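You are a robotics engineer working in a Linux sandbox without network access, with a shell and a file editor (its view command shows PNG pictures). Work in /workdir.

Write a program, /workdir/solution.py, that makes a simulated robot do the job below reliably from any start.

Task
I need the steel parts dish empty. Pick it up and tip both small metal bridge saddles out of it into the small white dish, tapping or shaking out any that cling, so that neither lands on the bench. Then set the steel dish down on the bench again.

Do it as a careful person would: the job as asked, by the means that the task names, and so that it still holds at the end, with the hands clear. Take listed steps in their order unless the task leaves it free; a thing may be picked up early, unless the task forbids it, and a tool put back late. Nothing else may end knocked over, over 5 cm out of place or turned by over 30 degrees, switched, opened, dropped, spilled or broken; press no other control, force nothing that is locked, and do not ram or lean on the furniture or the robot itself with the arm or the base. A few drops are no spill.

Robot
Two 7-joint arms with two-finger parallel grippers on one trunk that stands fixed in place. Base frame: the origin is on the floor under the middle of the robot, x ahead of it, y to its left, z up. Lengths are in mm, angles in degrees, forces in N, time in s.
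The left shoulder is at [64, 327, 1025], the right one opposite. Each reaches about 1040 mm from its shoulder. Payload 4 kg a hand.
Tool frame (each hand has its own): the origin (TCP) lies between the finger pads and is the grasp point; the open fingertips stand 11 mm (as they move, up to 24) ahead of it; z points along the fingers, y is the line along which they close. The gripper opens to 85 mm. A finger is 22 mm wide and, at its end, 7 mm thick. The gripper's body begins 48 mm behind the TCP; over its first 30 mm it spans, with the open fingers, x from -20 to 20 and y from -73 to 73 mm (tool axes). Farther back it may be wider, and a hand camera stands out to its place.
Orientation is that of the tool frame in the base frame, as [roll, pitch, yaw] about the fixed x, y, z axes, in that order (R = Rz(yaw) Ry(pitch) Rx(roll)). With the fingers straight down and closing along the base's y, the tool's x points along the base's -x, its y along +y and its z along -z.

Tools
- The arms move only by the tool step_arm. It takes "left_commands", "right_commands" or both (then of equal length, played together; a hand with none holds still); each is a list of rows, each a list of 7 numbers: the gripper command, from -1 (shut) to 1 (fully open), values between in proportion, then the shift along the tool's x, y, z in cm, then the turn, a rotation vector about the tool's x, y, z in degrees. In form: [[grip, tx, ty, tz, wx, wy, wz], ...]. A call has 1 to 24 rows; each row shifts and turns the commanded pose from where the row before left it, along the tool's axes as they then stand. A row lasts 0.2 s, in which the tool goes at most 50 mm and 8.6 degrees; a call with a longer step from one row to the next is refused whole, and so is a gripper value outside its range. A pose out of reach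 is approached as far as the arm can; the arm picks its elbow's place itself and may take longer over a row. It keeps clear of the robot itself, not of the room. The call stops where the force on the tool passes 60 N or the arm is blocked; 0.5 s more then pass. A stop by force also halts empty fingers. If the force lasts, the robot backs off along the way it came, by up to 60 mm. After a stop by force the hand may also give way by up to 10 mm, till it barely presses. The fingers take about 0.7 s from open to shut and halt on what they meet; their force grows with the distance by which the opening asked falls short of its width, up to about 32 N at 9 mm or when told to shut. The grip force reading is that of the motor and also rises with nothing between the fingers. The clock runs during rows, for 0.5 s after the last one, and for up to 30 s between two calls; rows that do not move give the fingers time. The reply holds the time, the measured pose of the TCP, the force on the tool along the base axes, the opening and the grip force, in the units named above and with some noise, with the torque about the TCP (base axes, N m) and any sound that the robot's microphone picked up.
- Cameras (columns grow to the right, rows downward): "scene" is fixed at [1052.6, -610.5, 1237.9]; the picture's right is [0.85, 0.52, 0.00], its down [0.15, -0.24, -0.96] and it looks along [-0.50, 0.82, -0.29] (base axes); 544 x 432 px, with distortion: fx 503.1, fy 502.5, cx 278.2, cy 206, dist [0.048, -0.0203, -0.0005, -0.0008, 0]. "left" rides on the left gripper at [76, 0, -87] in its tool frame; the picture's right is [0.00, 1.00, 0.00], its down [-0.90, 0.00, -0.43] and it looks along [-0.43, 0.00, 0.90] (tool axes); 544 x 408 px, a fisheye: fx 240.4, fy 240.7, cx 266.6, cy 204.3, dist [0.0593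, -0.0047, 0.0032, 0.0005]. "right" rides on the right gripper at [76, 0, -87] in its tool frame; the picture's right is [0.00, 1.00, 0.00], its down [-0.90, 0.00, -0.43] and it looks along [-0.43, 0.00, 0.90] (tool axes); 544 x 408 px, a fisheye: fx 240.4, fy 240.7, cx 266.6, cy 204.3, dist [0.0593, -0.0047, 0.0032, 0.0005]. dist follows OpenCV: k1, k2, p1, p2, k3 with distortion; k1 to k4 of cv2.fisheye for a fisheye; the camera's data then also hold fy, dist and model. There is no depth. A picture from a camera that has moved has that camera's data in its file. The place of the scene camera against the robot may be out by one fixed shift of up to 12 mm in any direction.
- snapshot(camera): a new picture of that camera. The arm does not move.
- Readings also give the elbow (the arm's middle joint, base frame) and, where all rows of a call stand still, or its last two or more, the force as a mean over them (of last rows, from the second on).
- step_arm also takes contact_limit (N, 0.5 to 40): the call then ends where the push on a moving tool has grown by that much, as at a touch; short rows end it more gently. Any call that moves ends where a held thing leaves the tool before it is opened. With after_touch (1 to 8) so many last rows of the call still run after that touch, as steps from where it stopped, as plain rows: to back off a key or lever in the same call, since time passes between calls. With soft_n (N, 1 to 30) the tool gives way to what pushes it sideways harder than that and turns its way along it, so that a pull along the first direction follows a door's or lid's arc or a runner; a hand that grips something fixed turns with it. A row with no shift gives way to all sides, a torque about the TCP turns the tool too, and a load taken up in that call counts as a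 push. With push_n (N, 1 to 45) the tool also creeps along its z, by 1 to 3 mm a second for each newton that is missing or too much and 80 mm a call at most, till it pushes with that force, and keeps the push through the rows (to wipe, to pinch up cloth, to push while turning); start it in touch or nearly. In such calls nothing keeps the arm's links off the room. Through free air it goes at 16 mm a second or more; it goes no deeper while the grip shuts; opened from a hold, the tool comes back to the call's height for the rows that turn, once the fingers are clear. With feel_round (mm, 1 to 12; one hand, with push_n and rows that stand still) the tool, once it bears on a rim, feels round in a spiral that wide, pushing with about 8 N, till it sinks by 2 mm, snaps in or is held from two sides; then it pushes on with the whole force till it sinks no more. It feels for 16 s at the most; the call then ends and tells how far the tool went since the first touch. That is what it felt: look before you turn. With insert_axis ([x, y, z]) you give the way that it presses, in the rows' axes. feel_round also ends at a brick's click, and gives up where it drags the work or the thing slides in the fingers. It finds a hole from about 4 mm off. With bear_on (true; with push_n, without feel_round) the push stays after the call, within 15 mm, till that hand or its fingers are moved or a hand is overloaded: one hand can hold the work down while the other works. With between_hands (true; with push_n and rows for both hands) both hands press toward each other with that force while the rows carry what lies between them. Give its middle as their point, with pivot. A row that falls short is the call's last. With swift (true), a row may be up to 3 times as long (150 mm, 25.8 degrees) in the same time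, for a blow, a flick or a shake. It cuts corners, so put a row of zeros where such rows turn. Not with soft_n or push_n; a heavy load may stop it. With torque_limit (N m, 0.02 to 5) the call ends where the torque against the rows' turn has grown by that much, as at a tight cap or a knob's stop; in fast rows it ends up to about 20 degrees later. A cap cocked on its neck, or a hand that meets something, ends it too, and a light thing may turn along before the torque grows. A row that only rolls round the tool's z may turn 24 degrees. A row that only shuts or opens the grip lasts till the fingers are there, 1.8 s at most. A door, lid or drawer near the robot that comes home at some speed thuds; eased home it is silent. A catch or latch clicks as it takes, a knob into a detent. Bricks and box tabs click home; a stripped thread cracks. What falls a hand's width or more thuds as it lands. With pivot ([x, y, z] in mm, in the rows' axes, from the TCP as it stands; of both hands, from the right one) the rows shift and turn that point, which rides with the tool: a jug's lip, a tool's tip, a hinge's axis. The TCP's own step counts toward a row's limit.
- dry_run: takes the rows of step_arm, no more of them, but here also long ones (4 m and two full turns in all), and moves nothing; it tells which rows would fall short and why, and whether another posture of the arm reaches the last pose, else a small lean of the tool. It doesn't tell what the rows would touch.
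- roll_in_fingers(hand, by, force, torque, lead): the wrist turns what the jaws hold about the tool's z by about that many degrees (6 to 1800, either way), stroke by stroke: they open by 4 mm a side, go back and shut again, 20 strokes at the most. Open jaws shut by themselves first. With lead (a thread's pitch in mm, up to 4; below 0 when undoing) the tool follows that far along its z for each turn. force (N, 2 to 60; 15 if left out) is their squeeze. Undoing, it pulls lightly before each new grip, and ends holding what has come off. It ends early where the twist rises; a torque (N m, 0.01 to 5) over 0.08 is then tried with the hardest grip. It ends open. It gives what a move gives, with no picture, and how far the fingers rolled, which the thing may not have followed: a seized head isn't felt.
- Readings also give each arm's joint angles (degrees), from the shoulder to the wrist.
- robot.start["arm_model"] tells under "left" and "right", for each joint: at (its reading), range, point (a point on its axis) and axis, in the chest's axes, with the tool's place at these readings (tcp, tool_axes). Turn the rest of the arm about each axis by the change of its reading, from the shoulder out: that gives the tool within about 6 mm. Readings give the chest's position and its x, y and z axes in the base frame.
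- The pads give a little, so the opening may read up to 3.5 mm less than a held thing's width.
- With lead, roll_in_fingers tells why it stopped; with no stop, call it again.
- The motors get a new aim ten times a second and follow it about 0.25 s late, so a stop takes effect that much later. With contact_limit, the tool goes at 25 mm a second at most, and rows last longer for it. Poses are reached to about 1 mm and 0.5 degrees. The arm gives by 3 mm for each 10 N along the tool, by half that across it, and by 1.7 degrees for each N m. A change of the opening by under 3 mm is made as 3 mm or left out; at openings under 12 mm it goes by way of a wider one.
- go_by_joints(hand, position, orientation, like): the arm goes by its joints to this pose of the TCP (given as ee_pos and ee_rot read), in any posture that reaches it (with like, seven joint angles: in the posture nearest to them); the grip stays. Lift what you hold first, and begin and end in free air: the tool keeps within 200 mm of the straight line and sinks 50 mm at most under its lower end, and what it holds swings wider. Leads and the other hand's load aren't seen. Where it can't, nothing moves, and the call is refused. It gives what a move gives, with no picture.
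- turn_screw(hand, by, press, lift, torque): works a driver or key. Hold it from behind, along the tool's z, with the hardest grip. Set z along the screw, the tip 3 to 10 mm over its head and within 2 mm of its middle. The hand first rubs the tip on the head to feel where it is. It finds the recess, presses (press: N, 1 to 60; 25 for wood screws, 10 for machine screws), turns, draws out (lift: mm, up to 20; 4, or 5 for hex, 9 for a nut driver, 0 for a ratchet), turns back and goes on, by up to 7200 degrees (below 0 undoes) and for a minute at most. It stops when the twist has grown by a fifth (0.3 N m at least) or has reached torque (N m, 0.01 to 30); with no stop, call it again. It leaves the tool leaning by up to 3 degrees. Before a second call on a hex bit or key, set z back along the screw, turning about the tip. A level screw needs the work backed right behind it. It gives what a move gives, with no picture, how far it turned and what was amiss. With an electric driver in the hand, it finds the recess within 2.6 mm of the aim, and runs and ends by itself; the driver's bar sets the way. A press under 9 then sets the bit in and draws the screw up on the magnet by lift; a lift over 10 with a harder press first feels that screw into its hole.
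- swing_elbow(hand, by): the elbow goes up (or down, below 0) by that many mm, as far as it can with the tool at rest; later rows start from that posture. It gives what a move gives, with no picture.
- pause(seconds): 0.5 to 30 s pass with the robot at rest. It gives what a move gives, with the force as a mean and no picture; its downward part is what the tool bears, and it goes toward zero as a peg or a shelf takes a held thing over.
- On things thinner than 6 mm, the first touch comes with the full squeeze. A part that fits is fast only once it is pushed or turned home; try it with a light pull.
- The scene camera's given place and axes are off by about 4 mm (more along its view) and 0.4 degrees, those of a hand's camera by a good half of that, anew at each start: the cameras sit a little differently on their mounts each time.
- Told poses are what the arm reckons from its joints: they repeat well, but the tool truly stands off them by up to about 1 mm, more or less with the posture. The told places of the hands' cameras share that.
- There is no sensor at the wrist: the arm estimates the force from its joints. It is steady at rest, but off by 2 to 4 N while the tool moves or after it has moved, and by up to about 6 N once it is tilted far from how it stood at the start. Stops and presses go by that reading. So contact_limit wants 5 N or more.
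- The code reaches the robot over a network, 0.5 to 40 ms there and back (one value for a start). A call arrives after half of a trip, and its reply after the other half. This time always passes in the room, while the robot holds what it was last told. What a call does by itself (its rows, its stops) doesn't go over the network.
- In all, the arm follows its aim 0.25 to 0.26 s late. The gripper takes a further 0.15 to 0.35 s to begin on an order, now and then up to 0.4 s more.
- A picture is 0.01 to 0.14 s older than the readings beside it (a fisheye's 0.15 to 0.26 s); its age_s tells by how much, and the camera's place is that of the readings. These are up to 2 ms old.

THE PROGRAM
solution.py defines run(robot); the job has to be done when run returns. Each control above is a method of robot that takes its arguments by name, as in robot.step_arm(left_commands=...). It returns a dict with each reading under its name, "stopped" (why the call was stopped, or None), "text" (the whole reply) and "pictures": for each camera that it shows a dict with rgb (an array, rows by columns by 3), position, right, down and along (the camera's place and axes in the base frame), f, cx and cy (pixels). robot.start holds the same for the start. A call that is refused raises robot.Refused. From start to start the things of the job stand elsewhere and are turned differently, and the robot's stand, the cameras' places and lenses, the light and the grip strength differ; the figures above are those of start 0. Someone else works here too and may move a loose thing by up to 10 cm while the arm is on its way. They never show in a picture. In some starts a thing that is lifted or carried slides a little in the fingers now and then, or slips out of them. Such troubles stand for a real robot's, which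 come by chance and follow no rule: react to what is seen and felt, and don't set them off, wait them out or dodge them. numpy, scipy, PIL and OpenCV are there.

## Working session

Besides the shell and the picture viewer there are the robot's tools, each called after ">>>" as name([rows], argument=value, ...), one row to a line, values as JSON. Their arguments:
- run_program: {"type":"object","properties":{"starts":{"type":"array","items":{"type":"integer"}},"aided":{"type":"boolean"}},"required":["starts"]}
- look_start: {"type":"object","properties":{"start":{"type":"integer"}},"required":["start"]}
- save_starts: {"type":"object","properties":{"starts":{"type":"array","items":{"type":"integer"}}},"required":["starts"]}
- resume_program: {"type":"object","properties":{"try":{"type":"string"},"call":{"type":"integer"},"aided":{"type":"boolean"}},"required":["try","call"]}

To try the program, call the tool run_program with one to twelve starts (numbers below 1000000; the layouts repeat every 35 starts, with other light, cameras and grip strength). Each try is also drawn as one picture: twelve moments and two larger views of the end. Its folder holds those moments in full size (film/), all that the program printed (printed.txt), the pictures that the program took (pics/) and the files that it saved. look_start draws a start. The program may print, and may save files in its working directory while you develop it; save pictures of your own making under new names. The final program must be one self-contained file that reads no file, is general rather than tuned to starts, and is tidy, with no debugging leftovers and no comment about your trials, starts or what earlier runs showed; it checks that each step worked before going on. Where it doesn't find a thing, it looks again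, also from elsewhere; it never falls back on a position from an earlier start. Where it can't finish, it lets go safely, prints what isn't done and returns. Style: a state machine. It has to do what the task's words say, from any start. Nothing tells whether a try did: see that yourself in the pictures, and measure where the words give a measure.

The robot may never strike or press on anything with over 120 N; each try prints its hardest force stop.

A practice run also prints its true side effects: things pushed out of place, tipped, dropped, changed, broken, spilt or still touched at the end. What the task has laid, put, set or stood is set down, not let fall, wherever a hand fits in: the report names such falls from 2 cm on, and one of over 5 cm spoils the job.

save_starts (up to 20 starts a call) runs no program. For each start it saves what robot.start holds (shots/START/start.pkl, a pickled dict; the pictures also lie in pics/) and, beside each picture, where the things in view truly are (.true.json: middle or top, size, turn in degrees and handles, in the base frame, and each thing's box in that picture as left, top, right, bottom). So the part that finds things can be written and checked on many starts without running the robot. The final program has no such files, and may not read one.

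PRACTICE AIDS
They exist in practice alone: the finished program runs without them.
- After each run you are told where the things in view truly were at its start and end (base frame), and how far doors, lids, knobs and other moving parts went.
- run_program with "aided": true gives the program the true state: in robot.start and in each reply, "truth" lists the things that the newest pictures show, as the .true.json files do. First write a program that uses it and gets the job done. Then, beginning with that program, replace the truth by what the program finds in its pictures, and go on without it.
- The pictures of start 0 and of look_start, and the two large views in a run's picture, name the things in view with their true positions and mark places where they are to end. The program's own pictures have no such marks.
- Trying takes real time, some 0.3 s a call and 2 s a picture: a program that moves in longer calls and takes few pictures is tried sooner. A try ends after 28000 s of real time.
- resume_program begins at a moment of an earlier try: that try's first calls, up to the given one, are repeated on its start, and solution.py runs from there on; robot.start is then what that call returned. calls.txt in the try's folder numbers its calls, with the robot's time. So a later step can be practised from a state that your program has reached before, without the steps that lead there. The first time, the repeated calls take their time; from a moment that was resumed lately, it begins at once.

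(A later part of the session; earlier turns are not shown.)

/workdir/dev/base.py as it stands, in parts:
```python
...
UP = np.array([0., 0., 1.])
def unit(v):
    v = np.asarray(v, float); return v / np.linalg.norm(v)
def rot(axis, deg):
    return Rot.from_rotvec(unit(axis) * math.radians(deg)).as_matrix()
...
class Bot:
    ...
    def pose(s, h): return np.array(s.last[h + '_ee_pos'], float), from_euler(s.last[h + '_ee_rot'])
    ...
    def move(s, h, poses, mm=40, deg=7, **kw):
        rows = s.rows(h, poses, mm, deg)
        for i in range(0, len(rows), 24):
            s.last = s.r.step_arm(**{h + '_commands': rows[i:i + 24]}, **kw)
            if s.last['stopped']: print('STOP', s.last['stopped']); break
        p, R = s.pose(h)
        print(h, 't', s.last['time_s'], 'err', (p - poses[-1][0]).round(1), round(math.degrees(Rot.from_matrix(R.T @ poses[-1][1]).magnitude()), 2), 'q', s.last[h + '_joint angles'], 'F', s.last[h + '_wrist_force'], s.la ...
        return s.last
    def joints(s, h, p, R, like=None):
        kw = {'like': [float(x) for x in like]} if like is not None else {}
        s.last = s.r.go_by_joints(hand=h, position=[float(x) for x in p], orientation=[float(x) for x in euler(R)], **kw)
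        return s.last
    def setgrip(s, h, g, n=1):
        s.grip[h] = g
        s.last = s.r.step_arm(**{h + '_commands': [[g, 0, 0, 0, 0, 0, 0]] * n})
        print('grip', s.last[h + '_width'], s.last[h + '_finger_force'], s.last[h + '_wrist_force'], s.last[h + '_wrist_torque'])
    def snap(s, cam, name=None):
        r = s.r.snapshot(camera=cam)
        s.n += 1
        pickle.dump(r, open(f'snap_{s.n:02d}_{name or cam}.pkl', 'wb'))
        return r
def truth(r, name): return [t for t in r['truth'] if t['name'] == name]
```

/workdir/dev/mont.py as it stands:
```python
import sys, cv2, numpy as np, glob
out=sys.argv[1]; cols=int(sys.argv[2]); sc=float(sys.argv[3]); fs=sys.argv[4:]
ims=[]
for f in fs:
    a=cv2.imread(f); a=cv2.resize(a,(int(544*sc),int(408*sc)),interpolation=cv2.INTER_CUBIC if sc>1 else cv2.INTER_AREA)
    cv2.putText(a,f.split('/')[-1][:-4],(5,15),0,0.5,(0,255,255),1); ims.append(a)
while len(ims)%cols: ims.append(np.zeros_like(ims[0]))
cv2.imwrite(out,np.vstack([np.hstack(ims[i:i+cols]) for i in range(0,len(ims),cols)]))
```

View /workdir/pics/m.png

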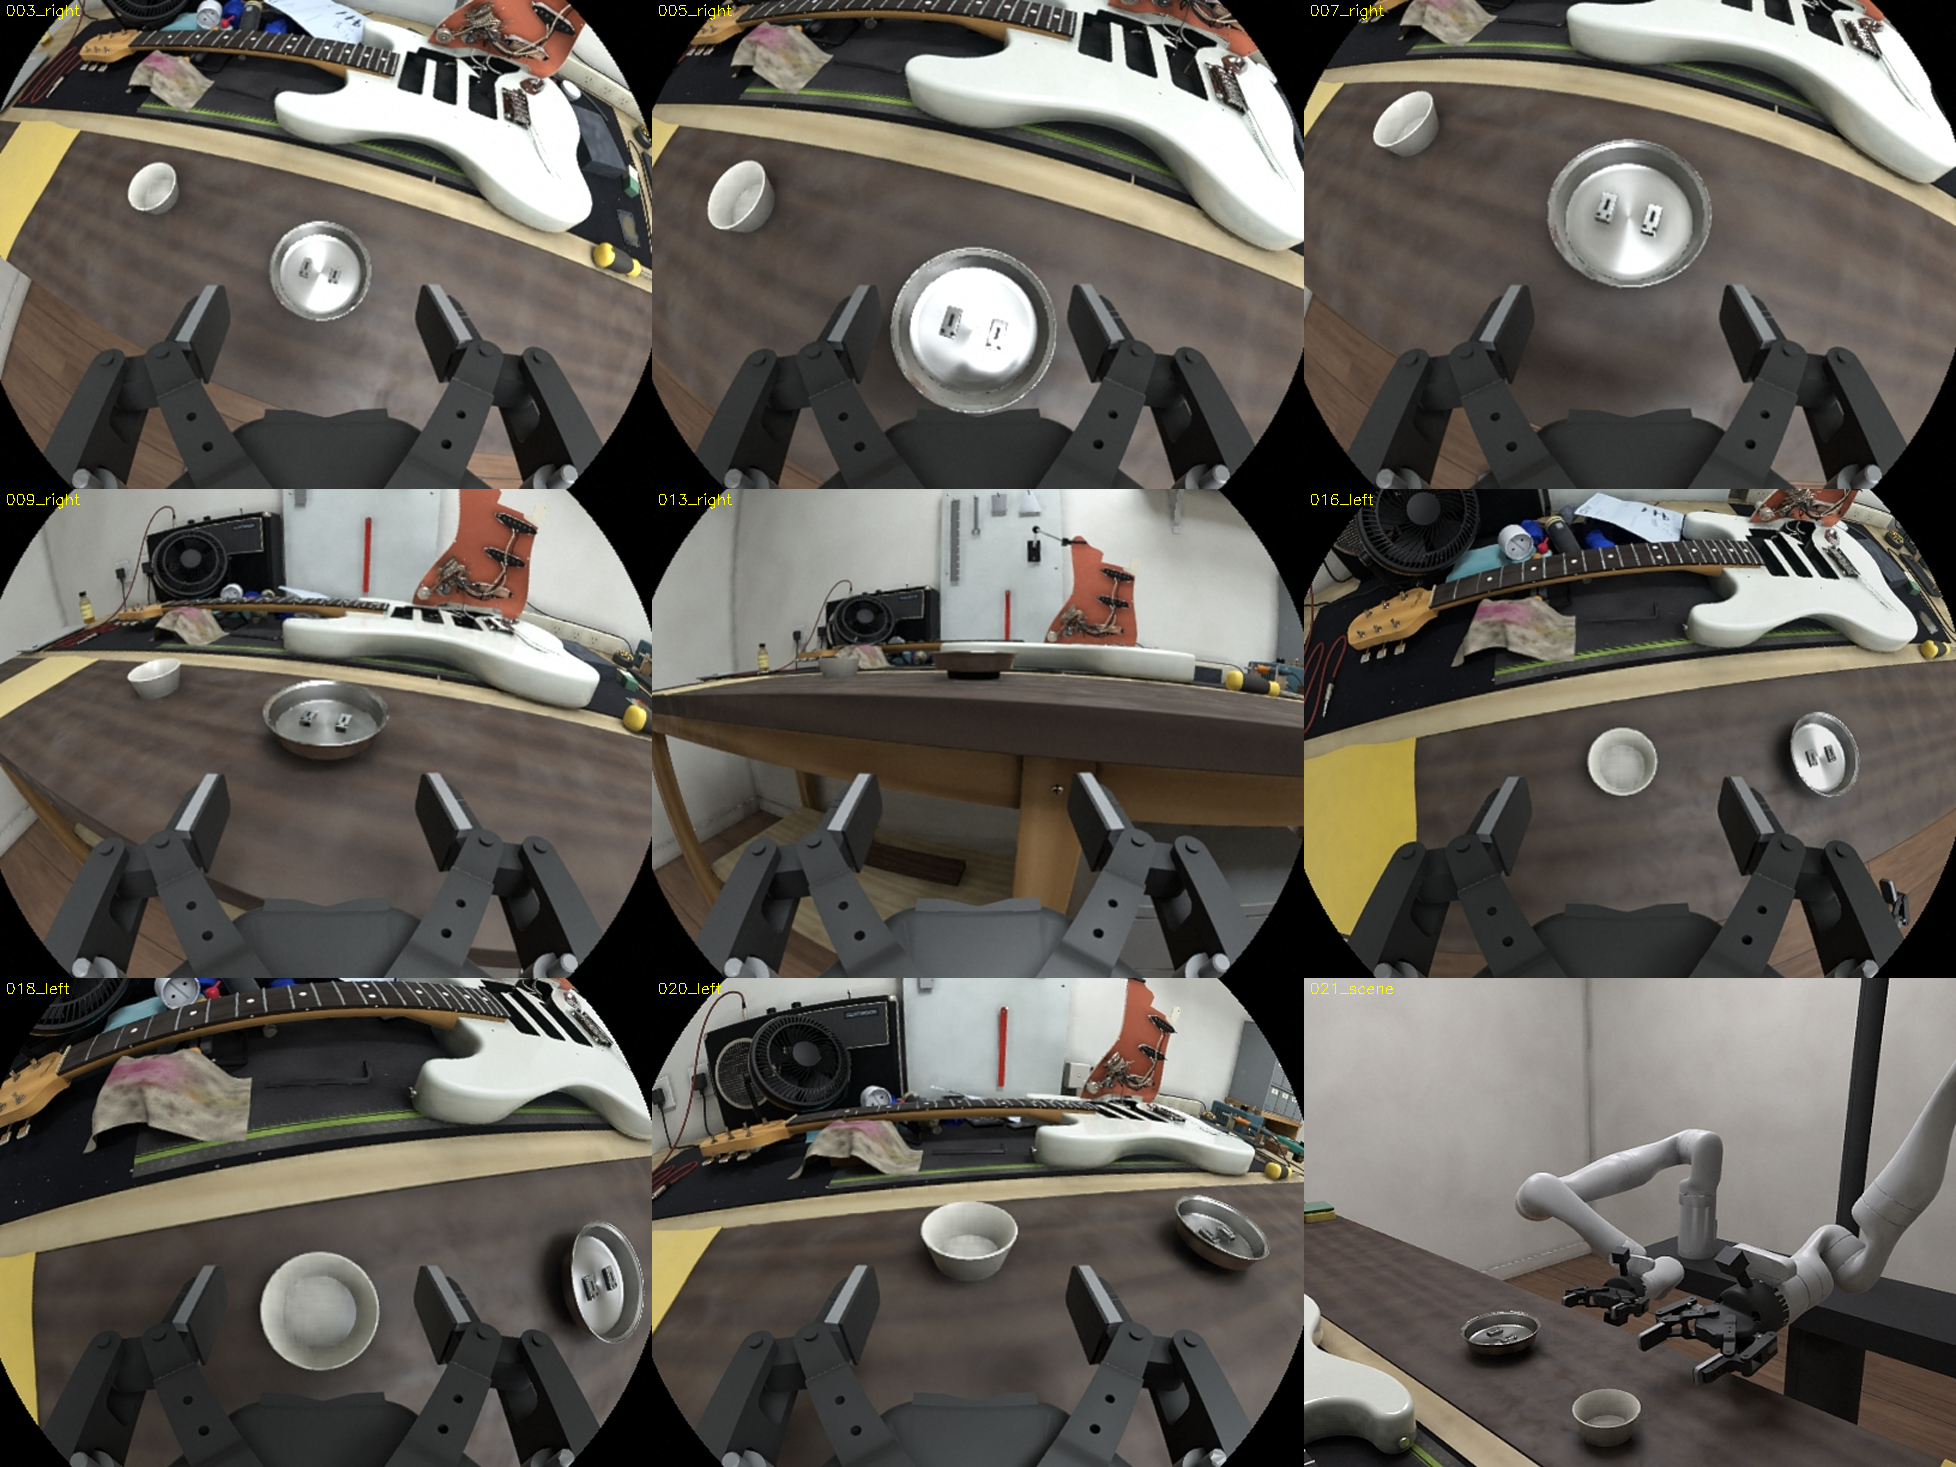

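```bash
cd /workdir; cat > dev/cam.py <<'E'
import numpy as np, cv2, pickle, json
class Cam:
    def __init__(s, pic):
        s.rgb = pic['rgb']; s.p = np.array(pic['position'], float)
        s.R = np.array([pic['right'], pic['down'], pic['along']], float)
        s.f = np.array([pic['f'], pic.get('fy', pic['f'])]); s.c = np.array([pic['cx'], pic['cy']])
        s.k = np.array(pic.get('dist', [0] * 5), float); s.fish = pic.get('model') == 'fisheye'
    def project(s, P):
        q = (np.asarray(P, float) - s.p) @ s.R.T
        x, y, z = q[..., 0], q[..., 1], q[..., 2]; k = s.k
        if s.fish:
            r = np.hypot(x, y) + 1e-9; t = np.arctan2(r, z); t2 = t * t
            d = t * (1 + t2 * (k[0] + t2 * (k[1] + t2 * (k[2] + t2 * k[3])))) / r
            u = np.stack([x * d, y * d], -1)
        else:
            x = x / z; y = y / z; r2 = x * x + y * y
            d = 1 + r2 * (k[0] + r2 * (k[1] + r2 * k[4]))
            u = np.stack([x * d + 2 * k[2] * x * y + k[3] * (r2 + 2 * x * x), y * d + k[2] * (r2 + 2 * y * y) + 2 * k[3] * x * y], -1)
        return u * s.f + s.c
    def view(s, target, half, n=500, up=(0, 0, 1)):
        a = np.asarray(target, float) - s.p; a /= np.linalg.norm(a)
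        r = np.cross(a, up); r /= np.linalg.norm(r); d = np.cross(a, r)
        g = np.linspace(-half, half, n)
        P = target + g[None, :, None] * r + g[:, None, None] * d
        uv = s.project(P).astype(np.float32)
        im = cv2.remap(s.rgb, uv[..., 0], uv[..., 1], cv2.INTER_CUBIC)
        D = np.linalg.norm(np.asarray(target) - s.p)
        def pr(Q):
            q = Q - s.p; q = q * (D / (q @ a))[..., None]
            return (np.stack([q @ r, q @ d], -1) + half) * (n - 1) / (2 * half)
        return im, pr
def load(f):
    r = pickle.load(open(f, 'rb')); return [Cam(p) for p in r['pictures'].values()][0]
def circ(c, r, z, n=72):
    a = np.linspace(0, 2 * np.pi, n, endpoint=False)
    return np.stack([c[0] + r * np.cos(a), c[1] + r * np.sin(a), a * 0 + z], -1)
E
cat > dev/prof.py <<'E'
import sys; sys.path.insert(0,'dev')
from cam import *
import glob
fs=sorted(glob.glob('runs/003_start1/snap*.pkl'))
out=[]
for i in (1,2,3,4,6,7):
    c=load(fs[i])
    C,rings=((800,-100),[(50,880),(45.5,877),(41,864),(30,850)]) if i<5 else ((837,130),[(34,879),(24,853)])
    im,pr=c.view(np.array([*C,870.]),62 if i<5 else 45,640)
    im=(255*(im/255.)**0.8).astype(np.uint8)
    for r,z in rings:
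        for u in pr(circ(C,r,z,36)): cv2.circle(im,tuple(int(round(x)) for x in u),1,(255,0,0),-1)
    out.append(im)
cv2.imwrite('pics/m.png',np.vstack([np.hstack(out[:3]),np.hstack(out[3:])])[:,:,::-1])
E
python3 dev/prof.py
```

```text
(no output)
```

View /workdir/pics/m.png

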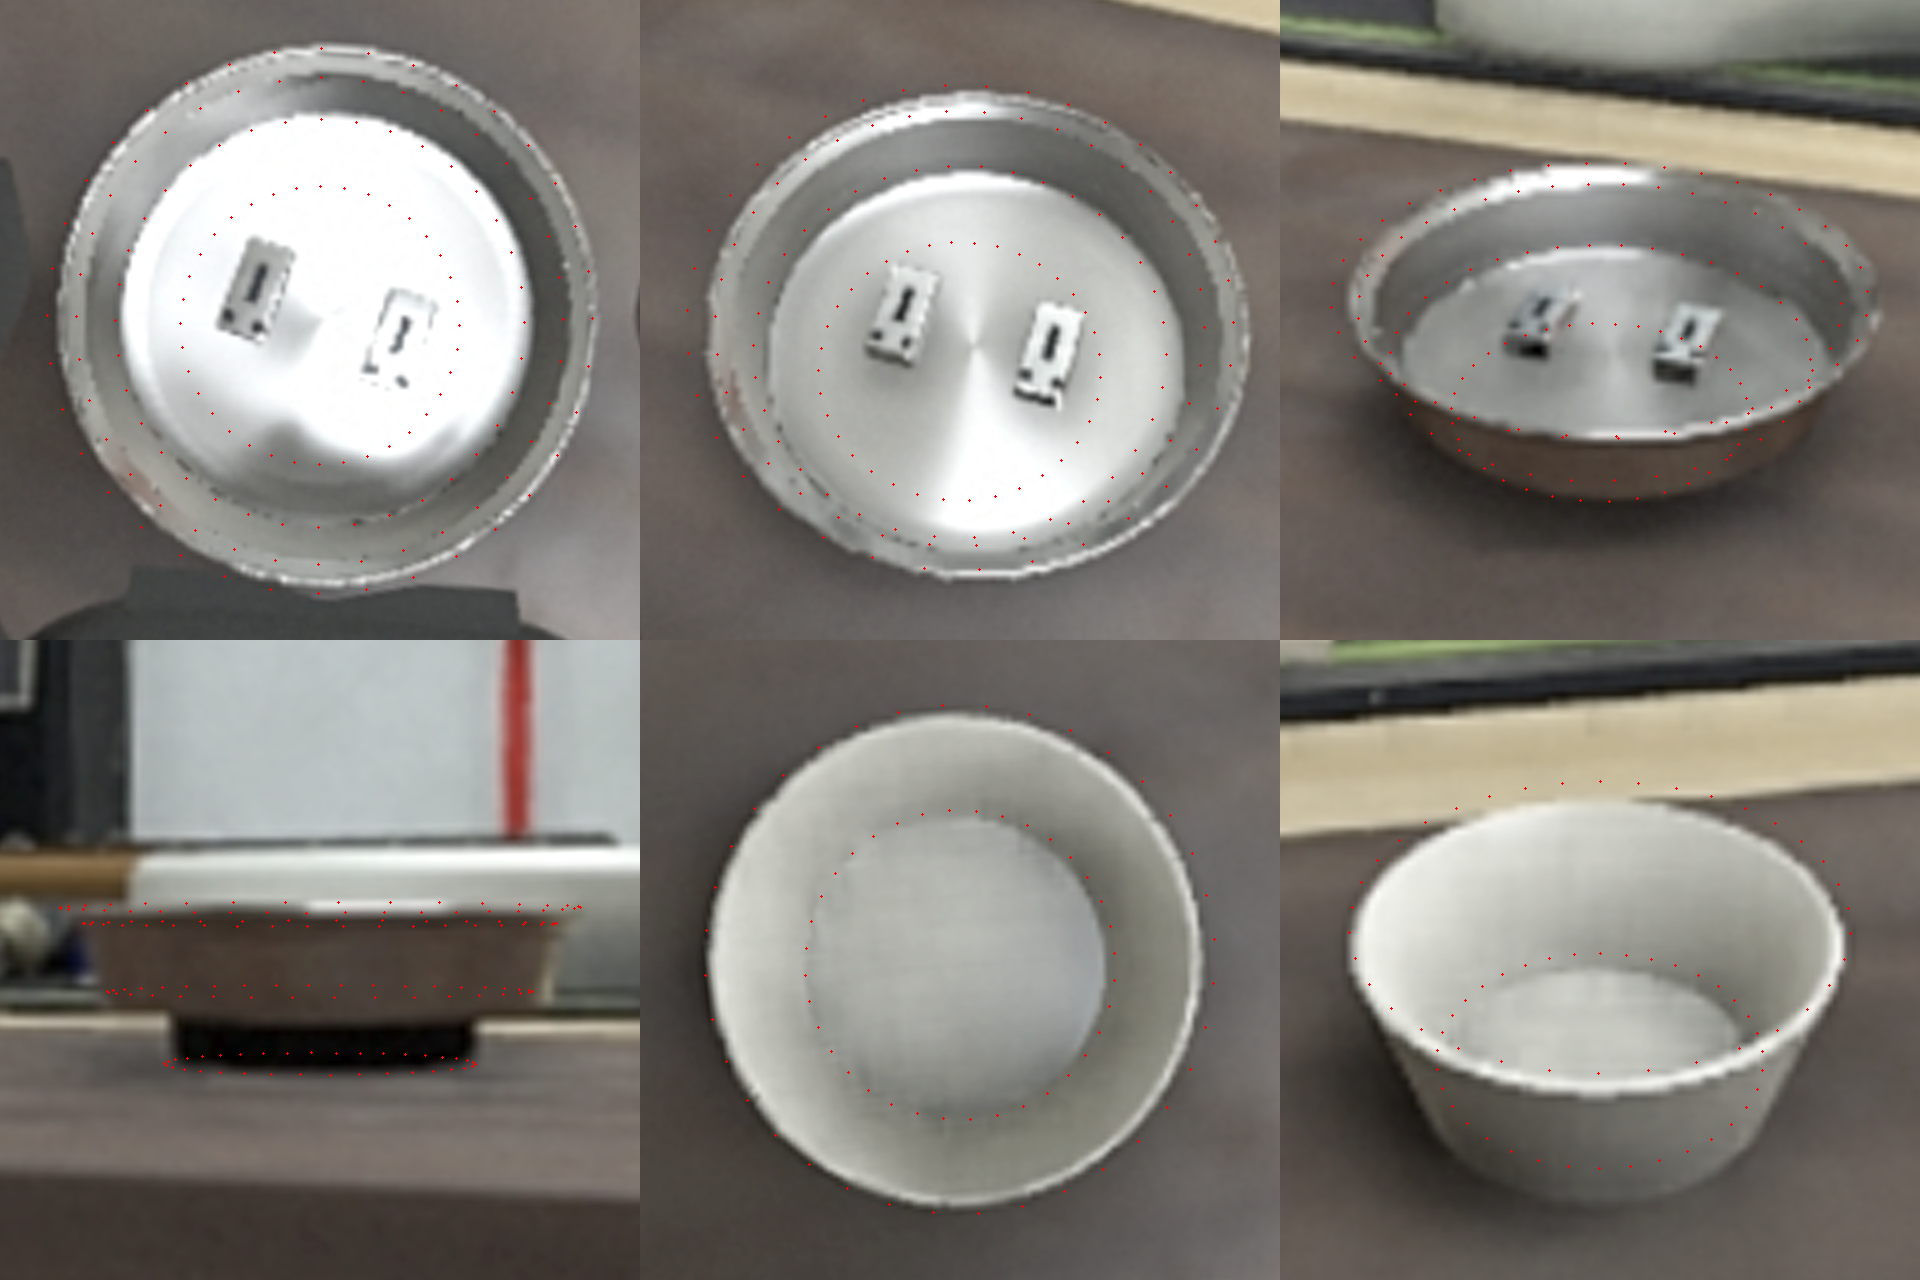

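```bash
cd /workdir; cat > dev/e2.py <<'E'
SH = {'left': np.array([64., 327, 1025]), 'right': np.array([64., -327, 1025])}
def grip_pose(f, t, s, depth=13.0, rmid=43.5):
    f, t = math.radians(f), math.radians(t)
    w = np.array([-math.sin(f), 0, -math.cos(f)]); tau = np.array([0., s, 0])
    z = math.cos(t) * w + math.sin(t) * tau; x = -math.sin(t) * w + math.cos(t) * tau
    A = np.array([rmid, -2.5 * s, -depth])
    return A - 24 * z + 11 * x, np.column_stack([x, np.cross(z, x), z])
def az(v): return math.degrees(math.atan2(v[1], v[0]))
def show(r):
    for t in r['truth']:
        if t['name'] in ('steel parts dish', 'bridge saddle', 'small oil dish'): print('   ', t['name'][:6], t['centre'], t.get('yaw'), t.get('tilt'), end='')
    print()
    for l in r['text'].split('\n'):
        if 'sound' in l.lower() or 'hear' in l.lower(): print('   ', l)
def run(robot):
    b = Bot(robot); h = 'right'; s = 1
    C = np.array(truth(robot.start, 'steel parts dish')[0]['centre']); C[2] = 879.5
    W = np.array(truth(robot.start, 'small oil dish')[0]['centre']); W[2] = 878
    gp, gR = grip_pose(20, 40, s)
    def tool(c, D): return c + D @ gp, D @ gR
    def dish(T, a):
        D = rot([0, 1, 0], -T) if T else np.eye(3)
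        return rot(UP, a - az(D @ gR[:, 2])) @ D
    D0 = dish(0, az(C - SH[h]))
    p, R = tool(C, D0)
    b.joints(h, p + [0, 0, 100], R)
    b.setgrip(h, -0.35)
    b.move(h, [(p + D0 @ [10, 0, 30], R)])
    b.move(h, [(p, R)], mm=5, contact_limit=8)
    show(b.snap(h))
    b.setgrip(h, -1)
    show(b.snap(h)); b.snap('scene')
    print(robot.pause(seconds=1)['text'])
    b.move(h, [(p + [0, 0, 20], R)], mm=8)
    show(b.snap(h)); b.snap('scene')
    print(robot.pause(seconds=1)['text'])
    lip = np.array([-49., 0, 0]); a = az(W - SH[h])
    out = dish(110, a) @ [0, 0, 1]; out[2] = 0; out = unit(out)
    aim = W - 8 * out + [0, 0, 6]
    D = dish(0, a); b.move(h, [(p + [0, 0, 45], R), tool(aim + [0, 0, 35] - D @ lip, D)], mm=20, deg=4)
    T0 = 0
    for T in (15, 25, 35, 45, 55, 65, 75, 85, 95, 105, 115, 122):
        ps = []
        for x in np.linspace(T0, T, 5)[1:]:
            D = dish(x, a); ps.append(tool(aim + [0, 0, 35 * max(0, 1 - x / 65)] - D @ lip, D))
        b.move(h, ps); T0 = T
        print('T', T, 'centre exp', (aim + [0, 0, 35 * max(0, 1 - T / 65)] - D @ lip + D @ [0, 0, -14.5]).round(1))
        r = b.snap(h); show(b.last); show(r)
        c = np.array(truth(r, 'steel parts dish')[0]['centre'])
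        print('   in dish', [((np.array(t['centre']) - c) @ D).round(1) for t in truth(r, 'bridge saddle')])
    b.snap('scene')
E
cat dev/base.py dev/e2.py > solution.py
```

```text
(no output)
```

>>> run_program(starts=[1], aided=true)

```text
start 1: the program ran to its end; ended at 43 s after 39 calls; force stops 0; side effects: parts dish tipped; parts dish is still touched; picture: runs/004_start1/film.png
truly, at the start (base frame, mm): steel parts dish middle [800.0, -100.0, 865.0], turned -90.0 degrees; small oil dish middle [837.0, 130.0, 864.0], turned -127.0 degrees; bridge saddle middle [800.0, -115.0, 867.0], turned -90.0 degrees; bridge saddle middle [800.0, -85.0, 867.0], turned -90.0 degrees
truly, at the end (base frame, mm): steel parts dish middle [840.0, 127.0, 935.0], turned 147.0 degrees; small oil dish middle [837.0, 131.0, 864.0], turned -127.0 degrees; bridge saddle middle [846.0, 135.0, 859.0], turned 163.0 degrees; bridge saddle middle [823.0, 130.0, 859.0], turned 172.0 degrees; stained rag middle [1028.0, 246.0, 880.0], its own corners [[1011.0, 337.0, 854.0], [977.0, 166.0, 855.0], [1050.0, 157.0, 857.0], [1078.0, 306.0, 853.0]], 71% lying open; maple offcut middle [1038.0, 254.0, 880.0], turned -100.0 degrees; grey ruled work mat middle [1085.0, -50.0, 854.0], turned -90.0 degrees; low e tuning key middle [1042.0, 412.0, 884.0], turned to 0.0 degrees (shut 0.0, open 360.0); black bench mat middle [1133.0, 284.0, 851.0], turned -90.0 degrees; yellow duster middle [792.0, 518.0, 851.0], its own corners [[658.0, 655.0, 851.0], [654.0, 395.0, 851.0], [917.0, 387.0, 851.0], [921.0, 648.0, 851.0]], 100% lying open; white plug adapter middle [1191.0, 235.0, 907.0], turned 115.0 degrees; a string tuning key middle [1046.0, 448.0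, 884.0], turned to 0.0 degrees (shut 0.0, open 360.0); d string tuning key middle [1049.0, 484.0, 884.0], turned to 0.0 degrees (shut 0.0, open 360.0); electric guitar middle [1102.0, 40.0, 885.0], turned -90.0 degrees
truly, parts that move: felt polishing wheel turns from 0 (shut) to 360 (open) degrees: -0 at the start, -0 to -0 on the way, -0 at the end; rotary tool switch slides from 0 (shut) to 8 (open) mm: 0 at the start, 0 to 0 on the way, 0 at the end; low e tuning key turns from 0 (shut) to 360 (open) degrees: 0 at the start, 0 to 0 on the way, 0 at the end; a string tuning key turns from 0 (shut) to 360 (open) degrees: 0 at the start, 0 to 0 on the way, 0 at the end; d string tuning key turns from 0 (shut) to 360 (open) degrees: 0 at the start, 0 to 0 on the way, 0 at the end
837.0, 131.0, 864.0] -127.0 0    bridge [838.0, 128.0, 868.0] 18.0 120    bridge [842.0, 129.0, 891.0] 170.0 135
   in dish [array([-65. ,   0.6,  20.1]), array([-41.8,   2.4,  18.4])]
right t 38.0 err [ 0.1  0.5 -0.2] 0.21 q [63.4, 84.1, 86.8, 77.1, -159.0, 44.9, 161.0] F [0.2, -0.6, -2.7] [0.0, 0.12, 0.22] w 4.0 22.4
T 95 centre exp [854.9 126.9 934.1]
    steel  [856.0, 125.0, 934.0] 107.0 94    small  [837.0, 131.0, 864.0] -127.0 0    bridge [846.0, 135.0, 859.0] 163.0 90    bridge [823.0, 130.0, 859.0] 172.0 90
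    steel  [856.0, 125.0, 934.0] 107.0 94    small  [837.0, 131.0, 864.0] -127.0 0    bridge [846.0, 135.0, 859.0] 163.0 90    bridge [823.0, 130.0, 859.0] 172.0 90
   in dish [array([-73.7,   8. ,  18.1]), array([-71.8,  -1. ,  39.8])]
right t 39.5 err [-0.5  1.4  0.9] 0.54 q [63.6, 108.2, 116.3, 81.6, -175.0, 46.1, 141.3] F [0.6, -1.8, -1.4] [-0.01, 0.21, 0.34] w 4.0 22.9
T 105 centre exp [846.2 128.5 935.1]
    steel  [846.0, 127.0, 936.0] 141.0 104    small  [837.0, 131.0, 864.0] -127.0 0    bridge [846.0, 135.0, 859.0] 163.0 90    bridge [823.0, 130.0, 859.0] 172.0 90
    steel  [846.0, 127.0, 936.0] 141.0 104    small  [837.0, 131.0, 864.0] -127.0 0    bridge [846.0, 135.0, 859.0] 163.0 90    bridge [823.0, 130.0, 859.0] 172.0 90
   in dish [array([-74. ,   7.9,  21.2]), array([-68.4,  -0.8,  42.3])]
right t 42.6 err [ 8.2 -1.4  4.9] 5.37 q [47.9, 126.0, 156.0, 82.2, -175.9, 43.2, 106.1] F [0.2, 0.2, -1.7] [0.12, 0.36, 0.23] w 4.0 22.7
T 115 centre exp [837.4 129.9 934.5]
    steel  [843.0, 126.0, 935.0] 146.0 108    small  [837.0, 131.0, 864.0] -127.0 0    bridge [846.0, 135.0, 859.0] 163.0 90    bridge [823.0, 130.0, 859.0] 172.0 90
    steel  [843.0, 126.0, 935.0] 146.0 108    small  [837.0, 131.0, 864.0] -127.0 0    bridge [846.0, 135.0, 859.0] 163.0 90    bridge [823.0, 130.0, 859.0] 172.0 90
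   in dish [array([-69.5,   9.4,  30.8]), array([-60.3,   0.6,  50.6])]
right t 43.4 err [14.7 -2.1 10.3] 10.48 q [51.3, 126.1, 151.2, 82.5, -175.2, 40.5, 110.6] F [0.9, -1.8, -2.2] [0.03, 0.24, 0.44] w 4.0 22.8
T 122 centre exp [831.4 131.1 933.2]
    steel  [840.0, 127.0, 935.0] 147.0 110    small  [837.0, 131.0, 864.0] -127.0 0    bridge [846.0, 135.0, 859.0] 163.0 90    bridge [823.0, 130.0, 859.0] 172.0 90
    steel  [840.0, 127.0, 935.0] 147.0 110    small  [837.0, 131.0, 864.0] -127.0 0    bridge [846.0, 135.0, 859.0] 163.0 90    bridge [823.0, 130.0, 859.0] 172.0 90
   in dish [array([-66.8,   8.9,  36.4]), array([-55.3,  -0. ,  54.9])]
```

```bash
cd /workdir; grep -v "^left_\|^chest\|^right_j\|^right_el\|^time_s\|^right_ee" runs/004_start1/printed.txt | uniq | cut -c1-220 | head -62; ls runs/004_start1/pics/*.png | xargs -n1 basename | tr '\n' ' '
```

```text
grip 28.1 0.1 [0.0, -0.5, 0.2] [0.14, -0.01, 0.1]
right t 10.5 err [ 0.3  0.8 -1. ] 0.3 q [22.9, 43.1, 19.7, 86.2, -66.2, 17.3, 32.4] F [-0.5, 0.0, 1.0] [-0.11, -0.12, 0.08] w 28.1 0.1
right t 13.2 err [-0.4  0.2  0.6] 0.15 q [19.9, 45.3, 12.7, 86.9, -70.4, 11.4, 38.8] F [-0.1, 0.0, 0.0] [0.02, -0.07, 0.04] w 28.1 0.1
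    steel  [800.0, -100.0, 865.0] -90.0 0    small  [837.0, 130.0, 864.0] -127.0 0    bridge [800.0, -115.0, 867.0] -90.0 0    bridge [800.0, -85.0, 867.0] -90.0 0
grip 4.0 23.6 [1.3, 0.9, 0.9] [-0.01, -0.01, -0.03]
    steel  [799.0, -100.0, 865.0] -89.0 0    small  [837.0, 130.0, 864.0] -127.0 0    bridge [800.0, -115.0, 867.0] -89.0 0    bridge [799.0, -85.0, 867.0] -89.0 0
right_wrist_force: [1.7, 0.7, 1.5]
right_mean force: [1.58, 0.76, 1.23]
right_wrist_torque: [0.0, -0.01, -0.03]
right_width: 4.0
right_finger_force: 22.8
right t 17.2 err [-1.3 -0.8 -1. ] 0.16 q [22.7, 43.9, 17.8, 86.4, -67.0, 15.2, 33.4] F [0.4, -0.2, -3.2] [-0.02, -0.11, 0.12] w 4.3 23.1
    steel  [796.0, -102.0, 877.0] -88.0 7    small  [837.0, 130.0, 864.0] -127.0 0    bridge [797.0, -117.0, 880.0] -88.0 7    bridge [796.0, -87.0, 877.0] -88.0 7
right_wrist_force: [0.4, -0.2, -3.2]
right_mean force: [0.39, -0.23, -3.2]
right_wrist_torque: [-0.03, -0.07, 0.12]
right_width: 4.3
right_finger_force: 23.3
right t 21.7 err [-0.   0.3 -0.2] 0.29 q [33.7, 59.4, 31.7, 51.6, -54.6, 36.1, 9.0] F [0.3, -0.6, -3.3] [-0.07, -0.19, 0.02] w 4.3 23.1
right t 23.0 err [-0.5 -0.4  0.1] 0.18 q [29.8, 66.4, 35.1, 28.7, -45.4, 51.3, 13.8] F [-0.2, 0.1, -3.8] [-0.22, -0.22, 0.06] w 4.3 23.4
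T 15 centre exp [866.2  82.3 909.6]
    steel  [866.0, 78.0, 903.0] -58.0 22    small  [837.0, 130.0, 864.0] -127.0 0    bridge [859.0, 98.0, 896.0] -74.0 22    bridge [852.0, 107.0, 892.0] -63.0 22
    steel  [866.0, 78.0, 903.0] -58.0 22    small  [837.0, 130.0, 864.0] -127.0 0    bridge [859.0, 99.0, 896.0] -74.0 22    bridge [852.0, 107.0, 892.0] -63.0 22
   in dish [array([-23.1,   2.4,  -1.1]), array([-33.9,  -0.6,  -2.3])]
right t 24.9 err [-0.5  0.8 -3.4] 0.22 q [25.3, 73.8, 38.2, 7.3, -44.7, 61.0, 19.1] F [0.6, -1.3, -2.0] [-0.02, -0.03, 0.17] w 4.3 23.0
T 25 centre exp [875.   88.1 913.1]
    steel  [875.0, 84.0, 904.0] -44.0 32    small  [837.0, 130.0, 864.0] -127.0 0    bridge [865.0, 103.0, 893.0] -51.0 32    bridge [857.0, 108.0, 888.0] -51.0 32
   in dish [array([-23.9,   3.3,  -1. ]), array([-34. ,  -0.2,  -1.8])]
right t 27.0 err [-3.7 -9.4 -0.1] 7.57 q [24.7, 74.9, 46.0, 2.4, -51.1, 62.2, 23.5] F [0.6, -0.6, -3.2] [0.05, -0.16, 0.25] w 4.3 23.2
T 35 centre exp [880.8  96.1 916.4]
    steel  [879.0, 87.0, 914.0] -39.0 37    small  [837.0, 130.0, 864.0] -127.0 0    bridge [868.0, 104.0, 901.0] -46.0 37    bridge [860.0, 108.0, 895.0] -46.0 37
    steel  [879.0, 87.0, 914.0] -39.0 37    small  [837.0, 130.0, 864.0] -127.0 0    bridge [868.0, 104.0, 901.0] -46.0 37    bridge [860.0, 107.0, 895.0] -46.0 37
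   in dish [array([-23.5,   5.2,   0.6]), array([-33.4,   2. ,   0.2])]
right t 29.6 err [-0.2  0.6  4.1] 0.38 q [33.2, 74.2, 79.1, 16.8, -87.4, 57.5, 53.0] F [0.4, -0.1, -3.0] [0.12, -0.09, 0.05] w 4.0 22.8
T 45 centre exp [882.7 104.5 919.2]
    steel  [884.0, 101.0, 920.0] -21.0 49    small  [837.0, 130.0, 864.0] -127.0 0    bridge [871.0, 113.0, 904.0] -29.0 49    bridge [864.0, 114.0, 896.0] -29.0 49
   in dish [array([-23.6,   3.1,   1. ]), array([-33.8,   0.1,  -0.1])]
right t 31.8 err [ 0.2 -1.3 -5.1] 0.31 q [41.7, 73.0, 75.5, 34.9, -91.6, 49.6, 77.6] F [1.3, 0.2, -1.9] [-0.09, 0.22, -0.04] w 4.0 22.5
T 55 centre exp [881.1 111.8 921.2]
    steel  [882.0, 108.0, 915.0] -11.0 55    small  [837.0, 130.0, 864.0] -127.0 0    bridge [870.0, 117.0, 896.0] -21.0 55    bridge [863.0, 116.0, 888.0] -21.0 55
   in dish [array([-24. ,   3.1,   1.1]), array([-33.9,  -0.8,   1.4])]
right t 33.3 err [0.  0.4 0.2] 0.11 q [48.2, 71.6, 73.4, 48.9, -102.0, 42.6, 102.3] F [1.1, -0.6, -2.6] [0.0, -0.01, 0.3] w 3.6 22.6
T 65 centre exp [876.8 117.5 922.3]
    steel  [878.0, 116.0, 922.0] -1.0 66    small  [837.0, 130.0, 864.0] -127.0 0    bridge [868.0, 122.0, 900.0] -14.0 66    bridge [863.0, 120.0, 891.0] -14.0 66
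   in dish [array([-24.8,   2.4,   1.1]), array([-34.6,  -1.2,   0.9])]
right t 35.4 err [-0.2  1.   0.6] 0.24 q [53.5, 70.9, 71.6, 60.5, -118.0, 37.6, 129.0] F [1.1, -0.1, -1.8] [-0.04, 0.14, 0.11] w 4.0 22.3
T 75 centre exp [870.7 121.7 927.6]
    steel  [872.0, 120.0, 928.0] 13.0 75    small  [837.0, 130.0, 864.0] -127.0 0    bridge [864.0, 125.0, 905.0] -6.0 75    bridge [861.0, 122.0, 895.0] -6.0 75
   in dish [array([-24.6,   2.7,   2.8]), array([-34.8,  -0.9,   2.2])]
right t 36.7 err [-0.4 -0.5 -0.1] 0.29 q [58.7, 74.2, 75.7, 70.0, -138.9, 39.2, 151.5] F [2.2, 0.4, -3.0] [0.06, -0.02, 0.13] w 4.0 22.5
T 85 centre exp [863.2 124.7 931.5]
    steel  [863.0, 122.0, 931.0] 43.0 84    small  [837.0, 131.0, 864.0] -127.0 0    bridge [835.0, 130.0, 867.0] -68.0 115    bridge [844.0, 128.0, 892.0] 174.0 116
    steel  [863.0, 122.0, 931.0] 43.0 84    small  [837.0, 131.0, 864.0] -127.0 0    bridge [838.0, 128.0, 868.0] 18.0 120    bridge [842.0, 129.0, 891.0] 170.0 135
   in dish [array([-65. ,   0.6,  20.1]), array([-41.8,   2.4,  18.4])]
right t 38.0 err [ 0.1  0.5 -0.2] 0.21 q [63.4, 84.1, 86.8, 77.1, -159.0, 44.9, 161.0] F [0.2, -0.6, -2.7] [0.0, 0.12, 0.22] w 4.0 22.4
T 95 centre exp [854.9 126.9 934.1]
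    steel  [856.0, 125.0, 934.0] 107.0 94    small  [837.0, 131.0, 864.0] -127.0 0    bridge [846.0, 135.0, 859.0] 163.0 90    bridge [823.0, 130.0, 859.0] 172.0 90
   in dish [array([-73.7,   8. ,  18.1]), array([-71.8,  -1. ,  39.8])]
right t 39.5 err [-0.5  1.4  0.9] 0.54 q [63.6, 108.2, 116.3, 81.6, -175.0, 46.1, 141.3] F [0.6, -1.8, -1.4] [-0.01, 0.21, 0.34] w 4.0 22.9
T 105 centre exp [846.2 128.5 935.1]
    steel  [846.0, 127.0, 936.0] 141.0 104    small  [837.0, 131.0, 864.0] -127.0 0    bridge [846.0, 135.0, 859.0] 163.0 90    bridge [823.0, 130.0, 859.0] 172.0 90
   in dish [array([-74. ,   7.9,  21.2]), array([-68.4,  -0.8,  42.3])]
000_left.png 000_right.png 000_scene.png 007_right.png 009_right.png 010_scene.png 013_right.png 014_scene.png 019_right.png 021_right.png 023_right.png 026_right.png 028_right.png 030_right.png 033_right.png 035_right.png 037_right.png 039_right.png 042_right.png 044_right.png 045_scene.png 
```

```bash
cd /workdir; python3 dev/mont.py pics/m.png 4 0.9 runs/004_start1/pics/0{07_right,09_right,13_right,14_scene,19_right,26_right,30_right,33_right,35_right,37_right,44_right,45_scene}.png
```

```text
(no output)
```

View /workdir/pics/m.png

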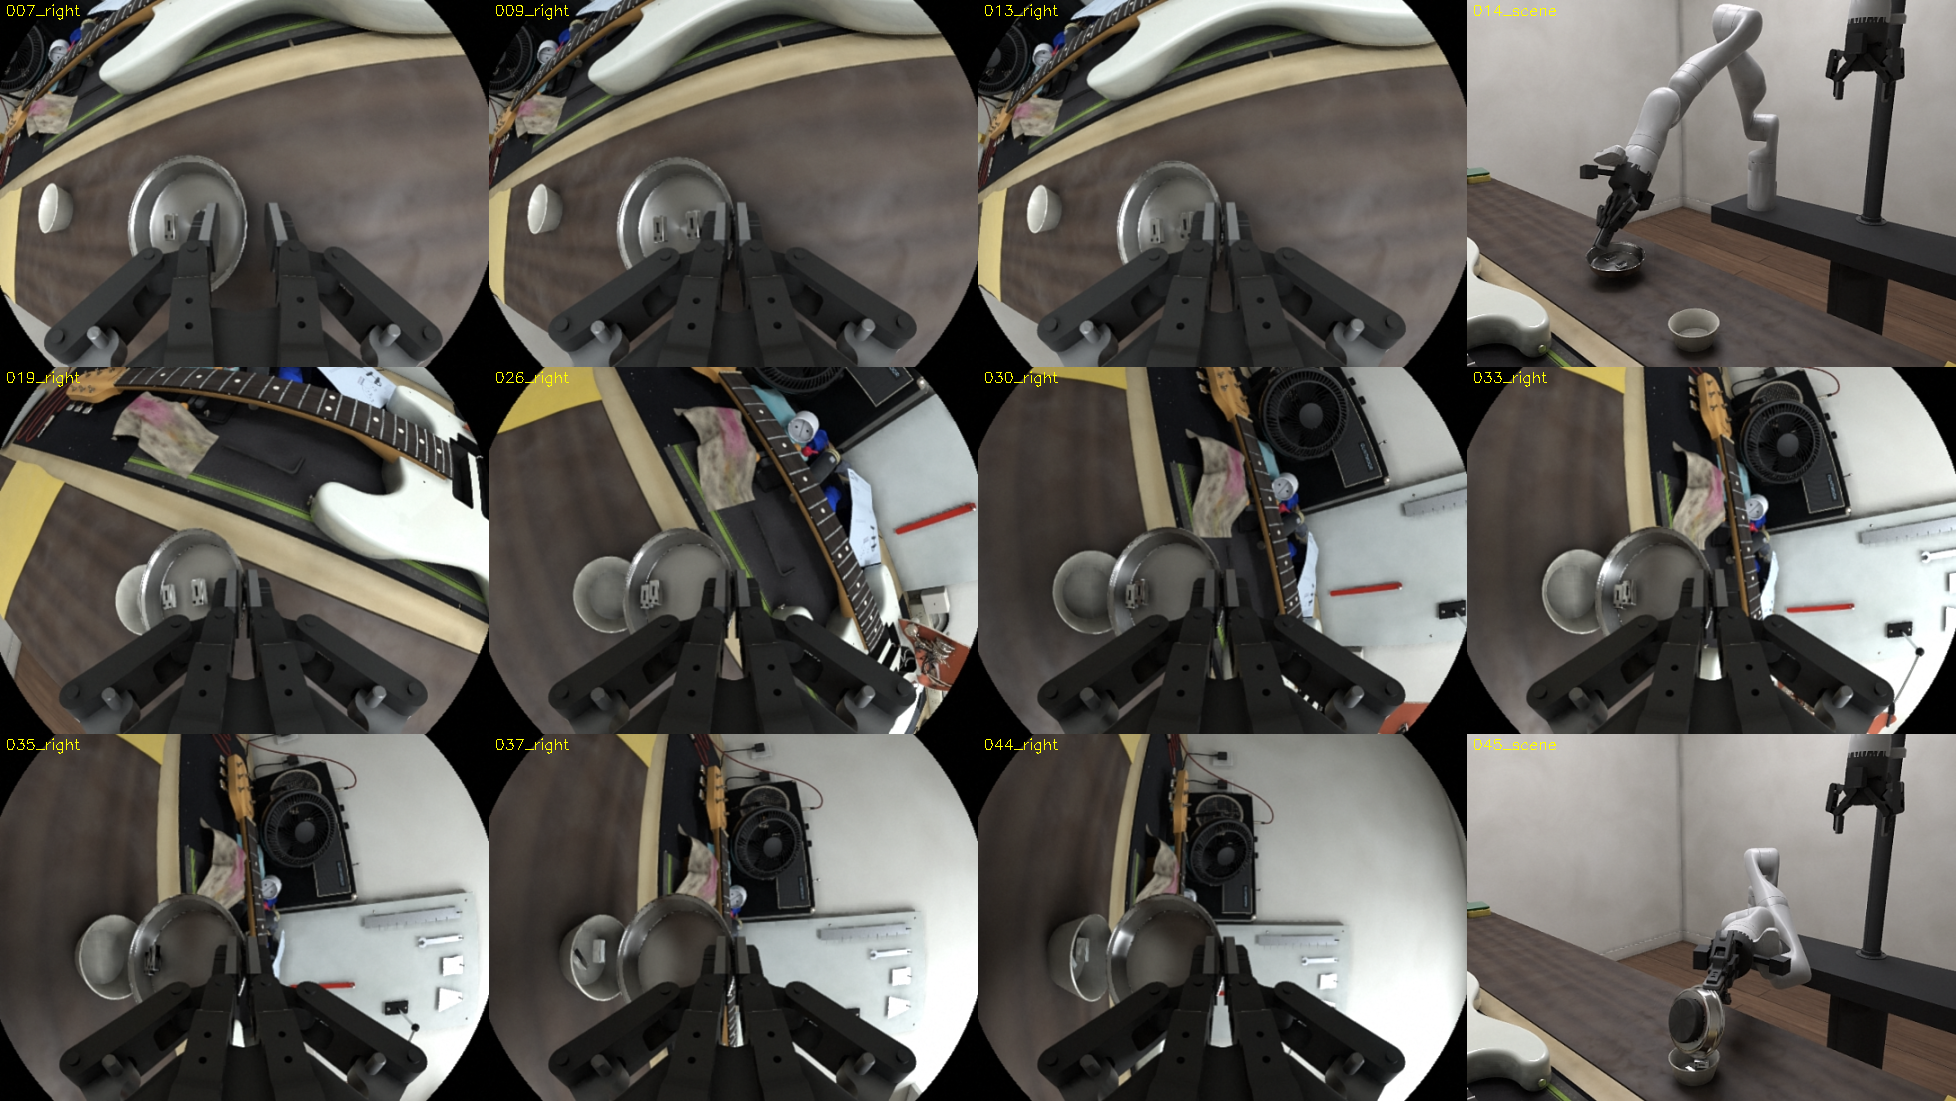

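```bash
cd /workdir; python3 - <<'E'
s=open('dev/e2.py').read()
open('dev/geo.py','w').write(s[:s.index('def run(')])
E
cat > dev/e3.py <<'E'
def run(robot):
    b = Bot(robot); h = 'right'; s = 1
    C = np.array(truth(robot.start, 'steel parts dish')[0]['centre']); C[2] = 879.5
    first = True
    for f, t, back in ((20, 40, 1), (20, 40, 0), (20, 40, 3), (20, 20, 1), (20, 30, 1), (20, 50, 1), (20, 58, 1), (26, 45, 1), (14, 45, 1), (20, 5, 1)):
        print('=== f', f, 't', t, 'back', back)
        gp, gR = grip_pose(f, t, s)
        D0 = rot(UP, az(C - SH[h]) - az(gR[:, 2]))
        p, R = C + D0 @ gp, D0 @ gR
        w = D0 @ [-math.sin(math.radians(15)), 0, -math.cos(math.radians(15))]
        if first: b.joints(h, p + [0, 0, 100], R); first = False
        b.setgrip(h, -0.55)
        b.move(h, [(p - 30 * w, R)])
        b.move(h, [(p - 2 * w, R)], mm=10)
        b.setgrip(h, -0.7)
        b.move(h, [(p + 8 * w, R)], mm=1, contact_limit=5)
        p1, R1 = b.pose(h); print('touch at', (p1 - p).round(1), (p1 - p) @ w)
        b.move(h, [(p1 - back * w, R)])
        print('  now', (b.pose(h)[0] - p) @ w)
        b.setgrip(h, -1)
        p2, R2 = b.pose(h)
        b.move(h, [(p2 + [0, 0, 22], R)], mm=8)
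        robot.pause(seconds=1.5)
        r = b.snap(h); show(r); print('  width', r.get(h + '_width'), 'rise', b.pose(h)[0] - p2)
        if t in (58, 5): b.snap('scene')
        b.move(h, [(p2, R)], mm=4)
        b.setgrip(h, -0.55)
        b.move(h, [(p2 - 35 * w, R)])
        show(b.last)
        C = np.array(truth(b.last, 'steel parts dish')[0]['centre']); C[2] = 879.5
E
cat dev/base.py dev/geo.py dev/e3.py > solution.py
```

```text
(no output)
```

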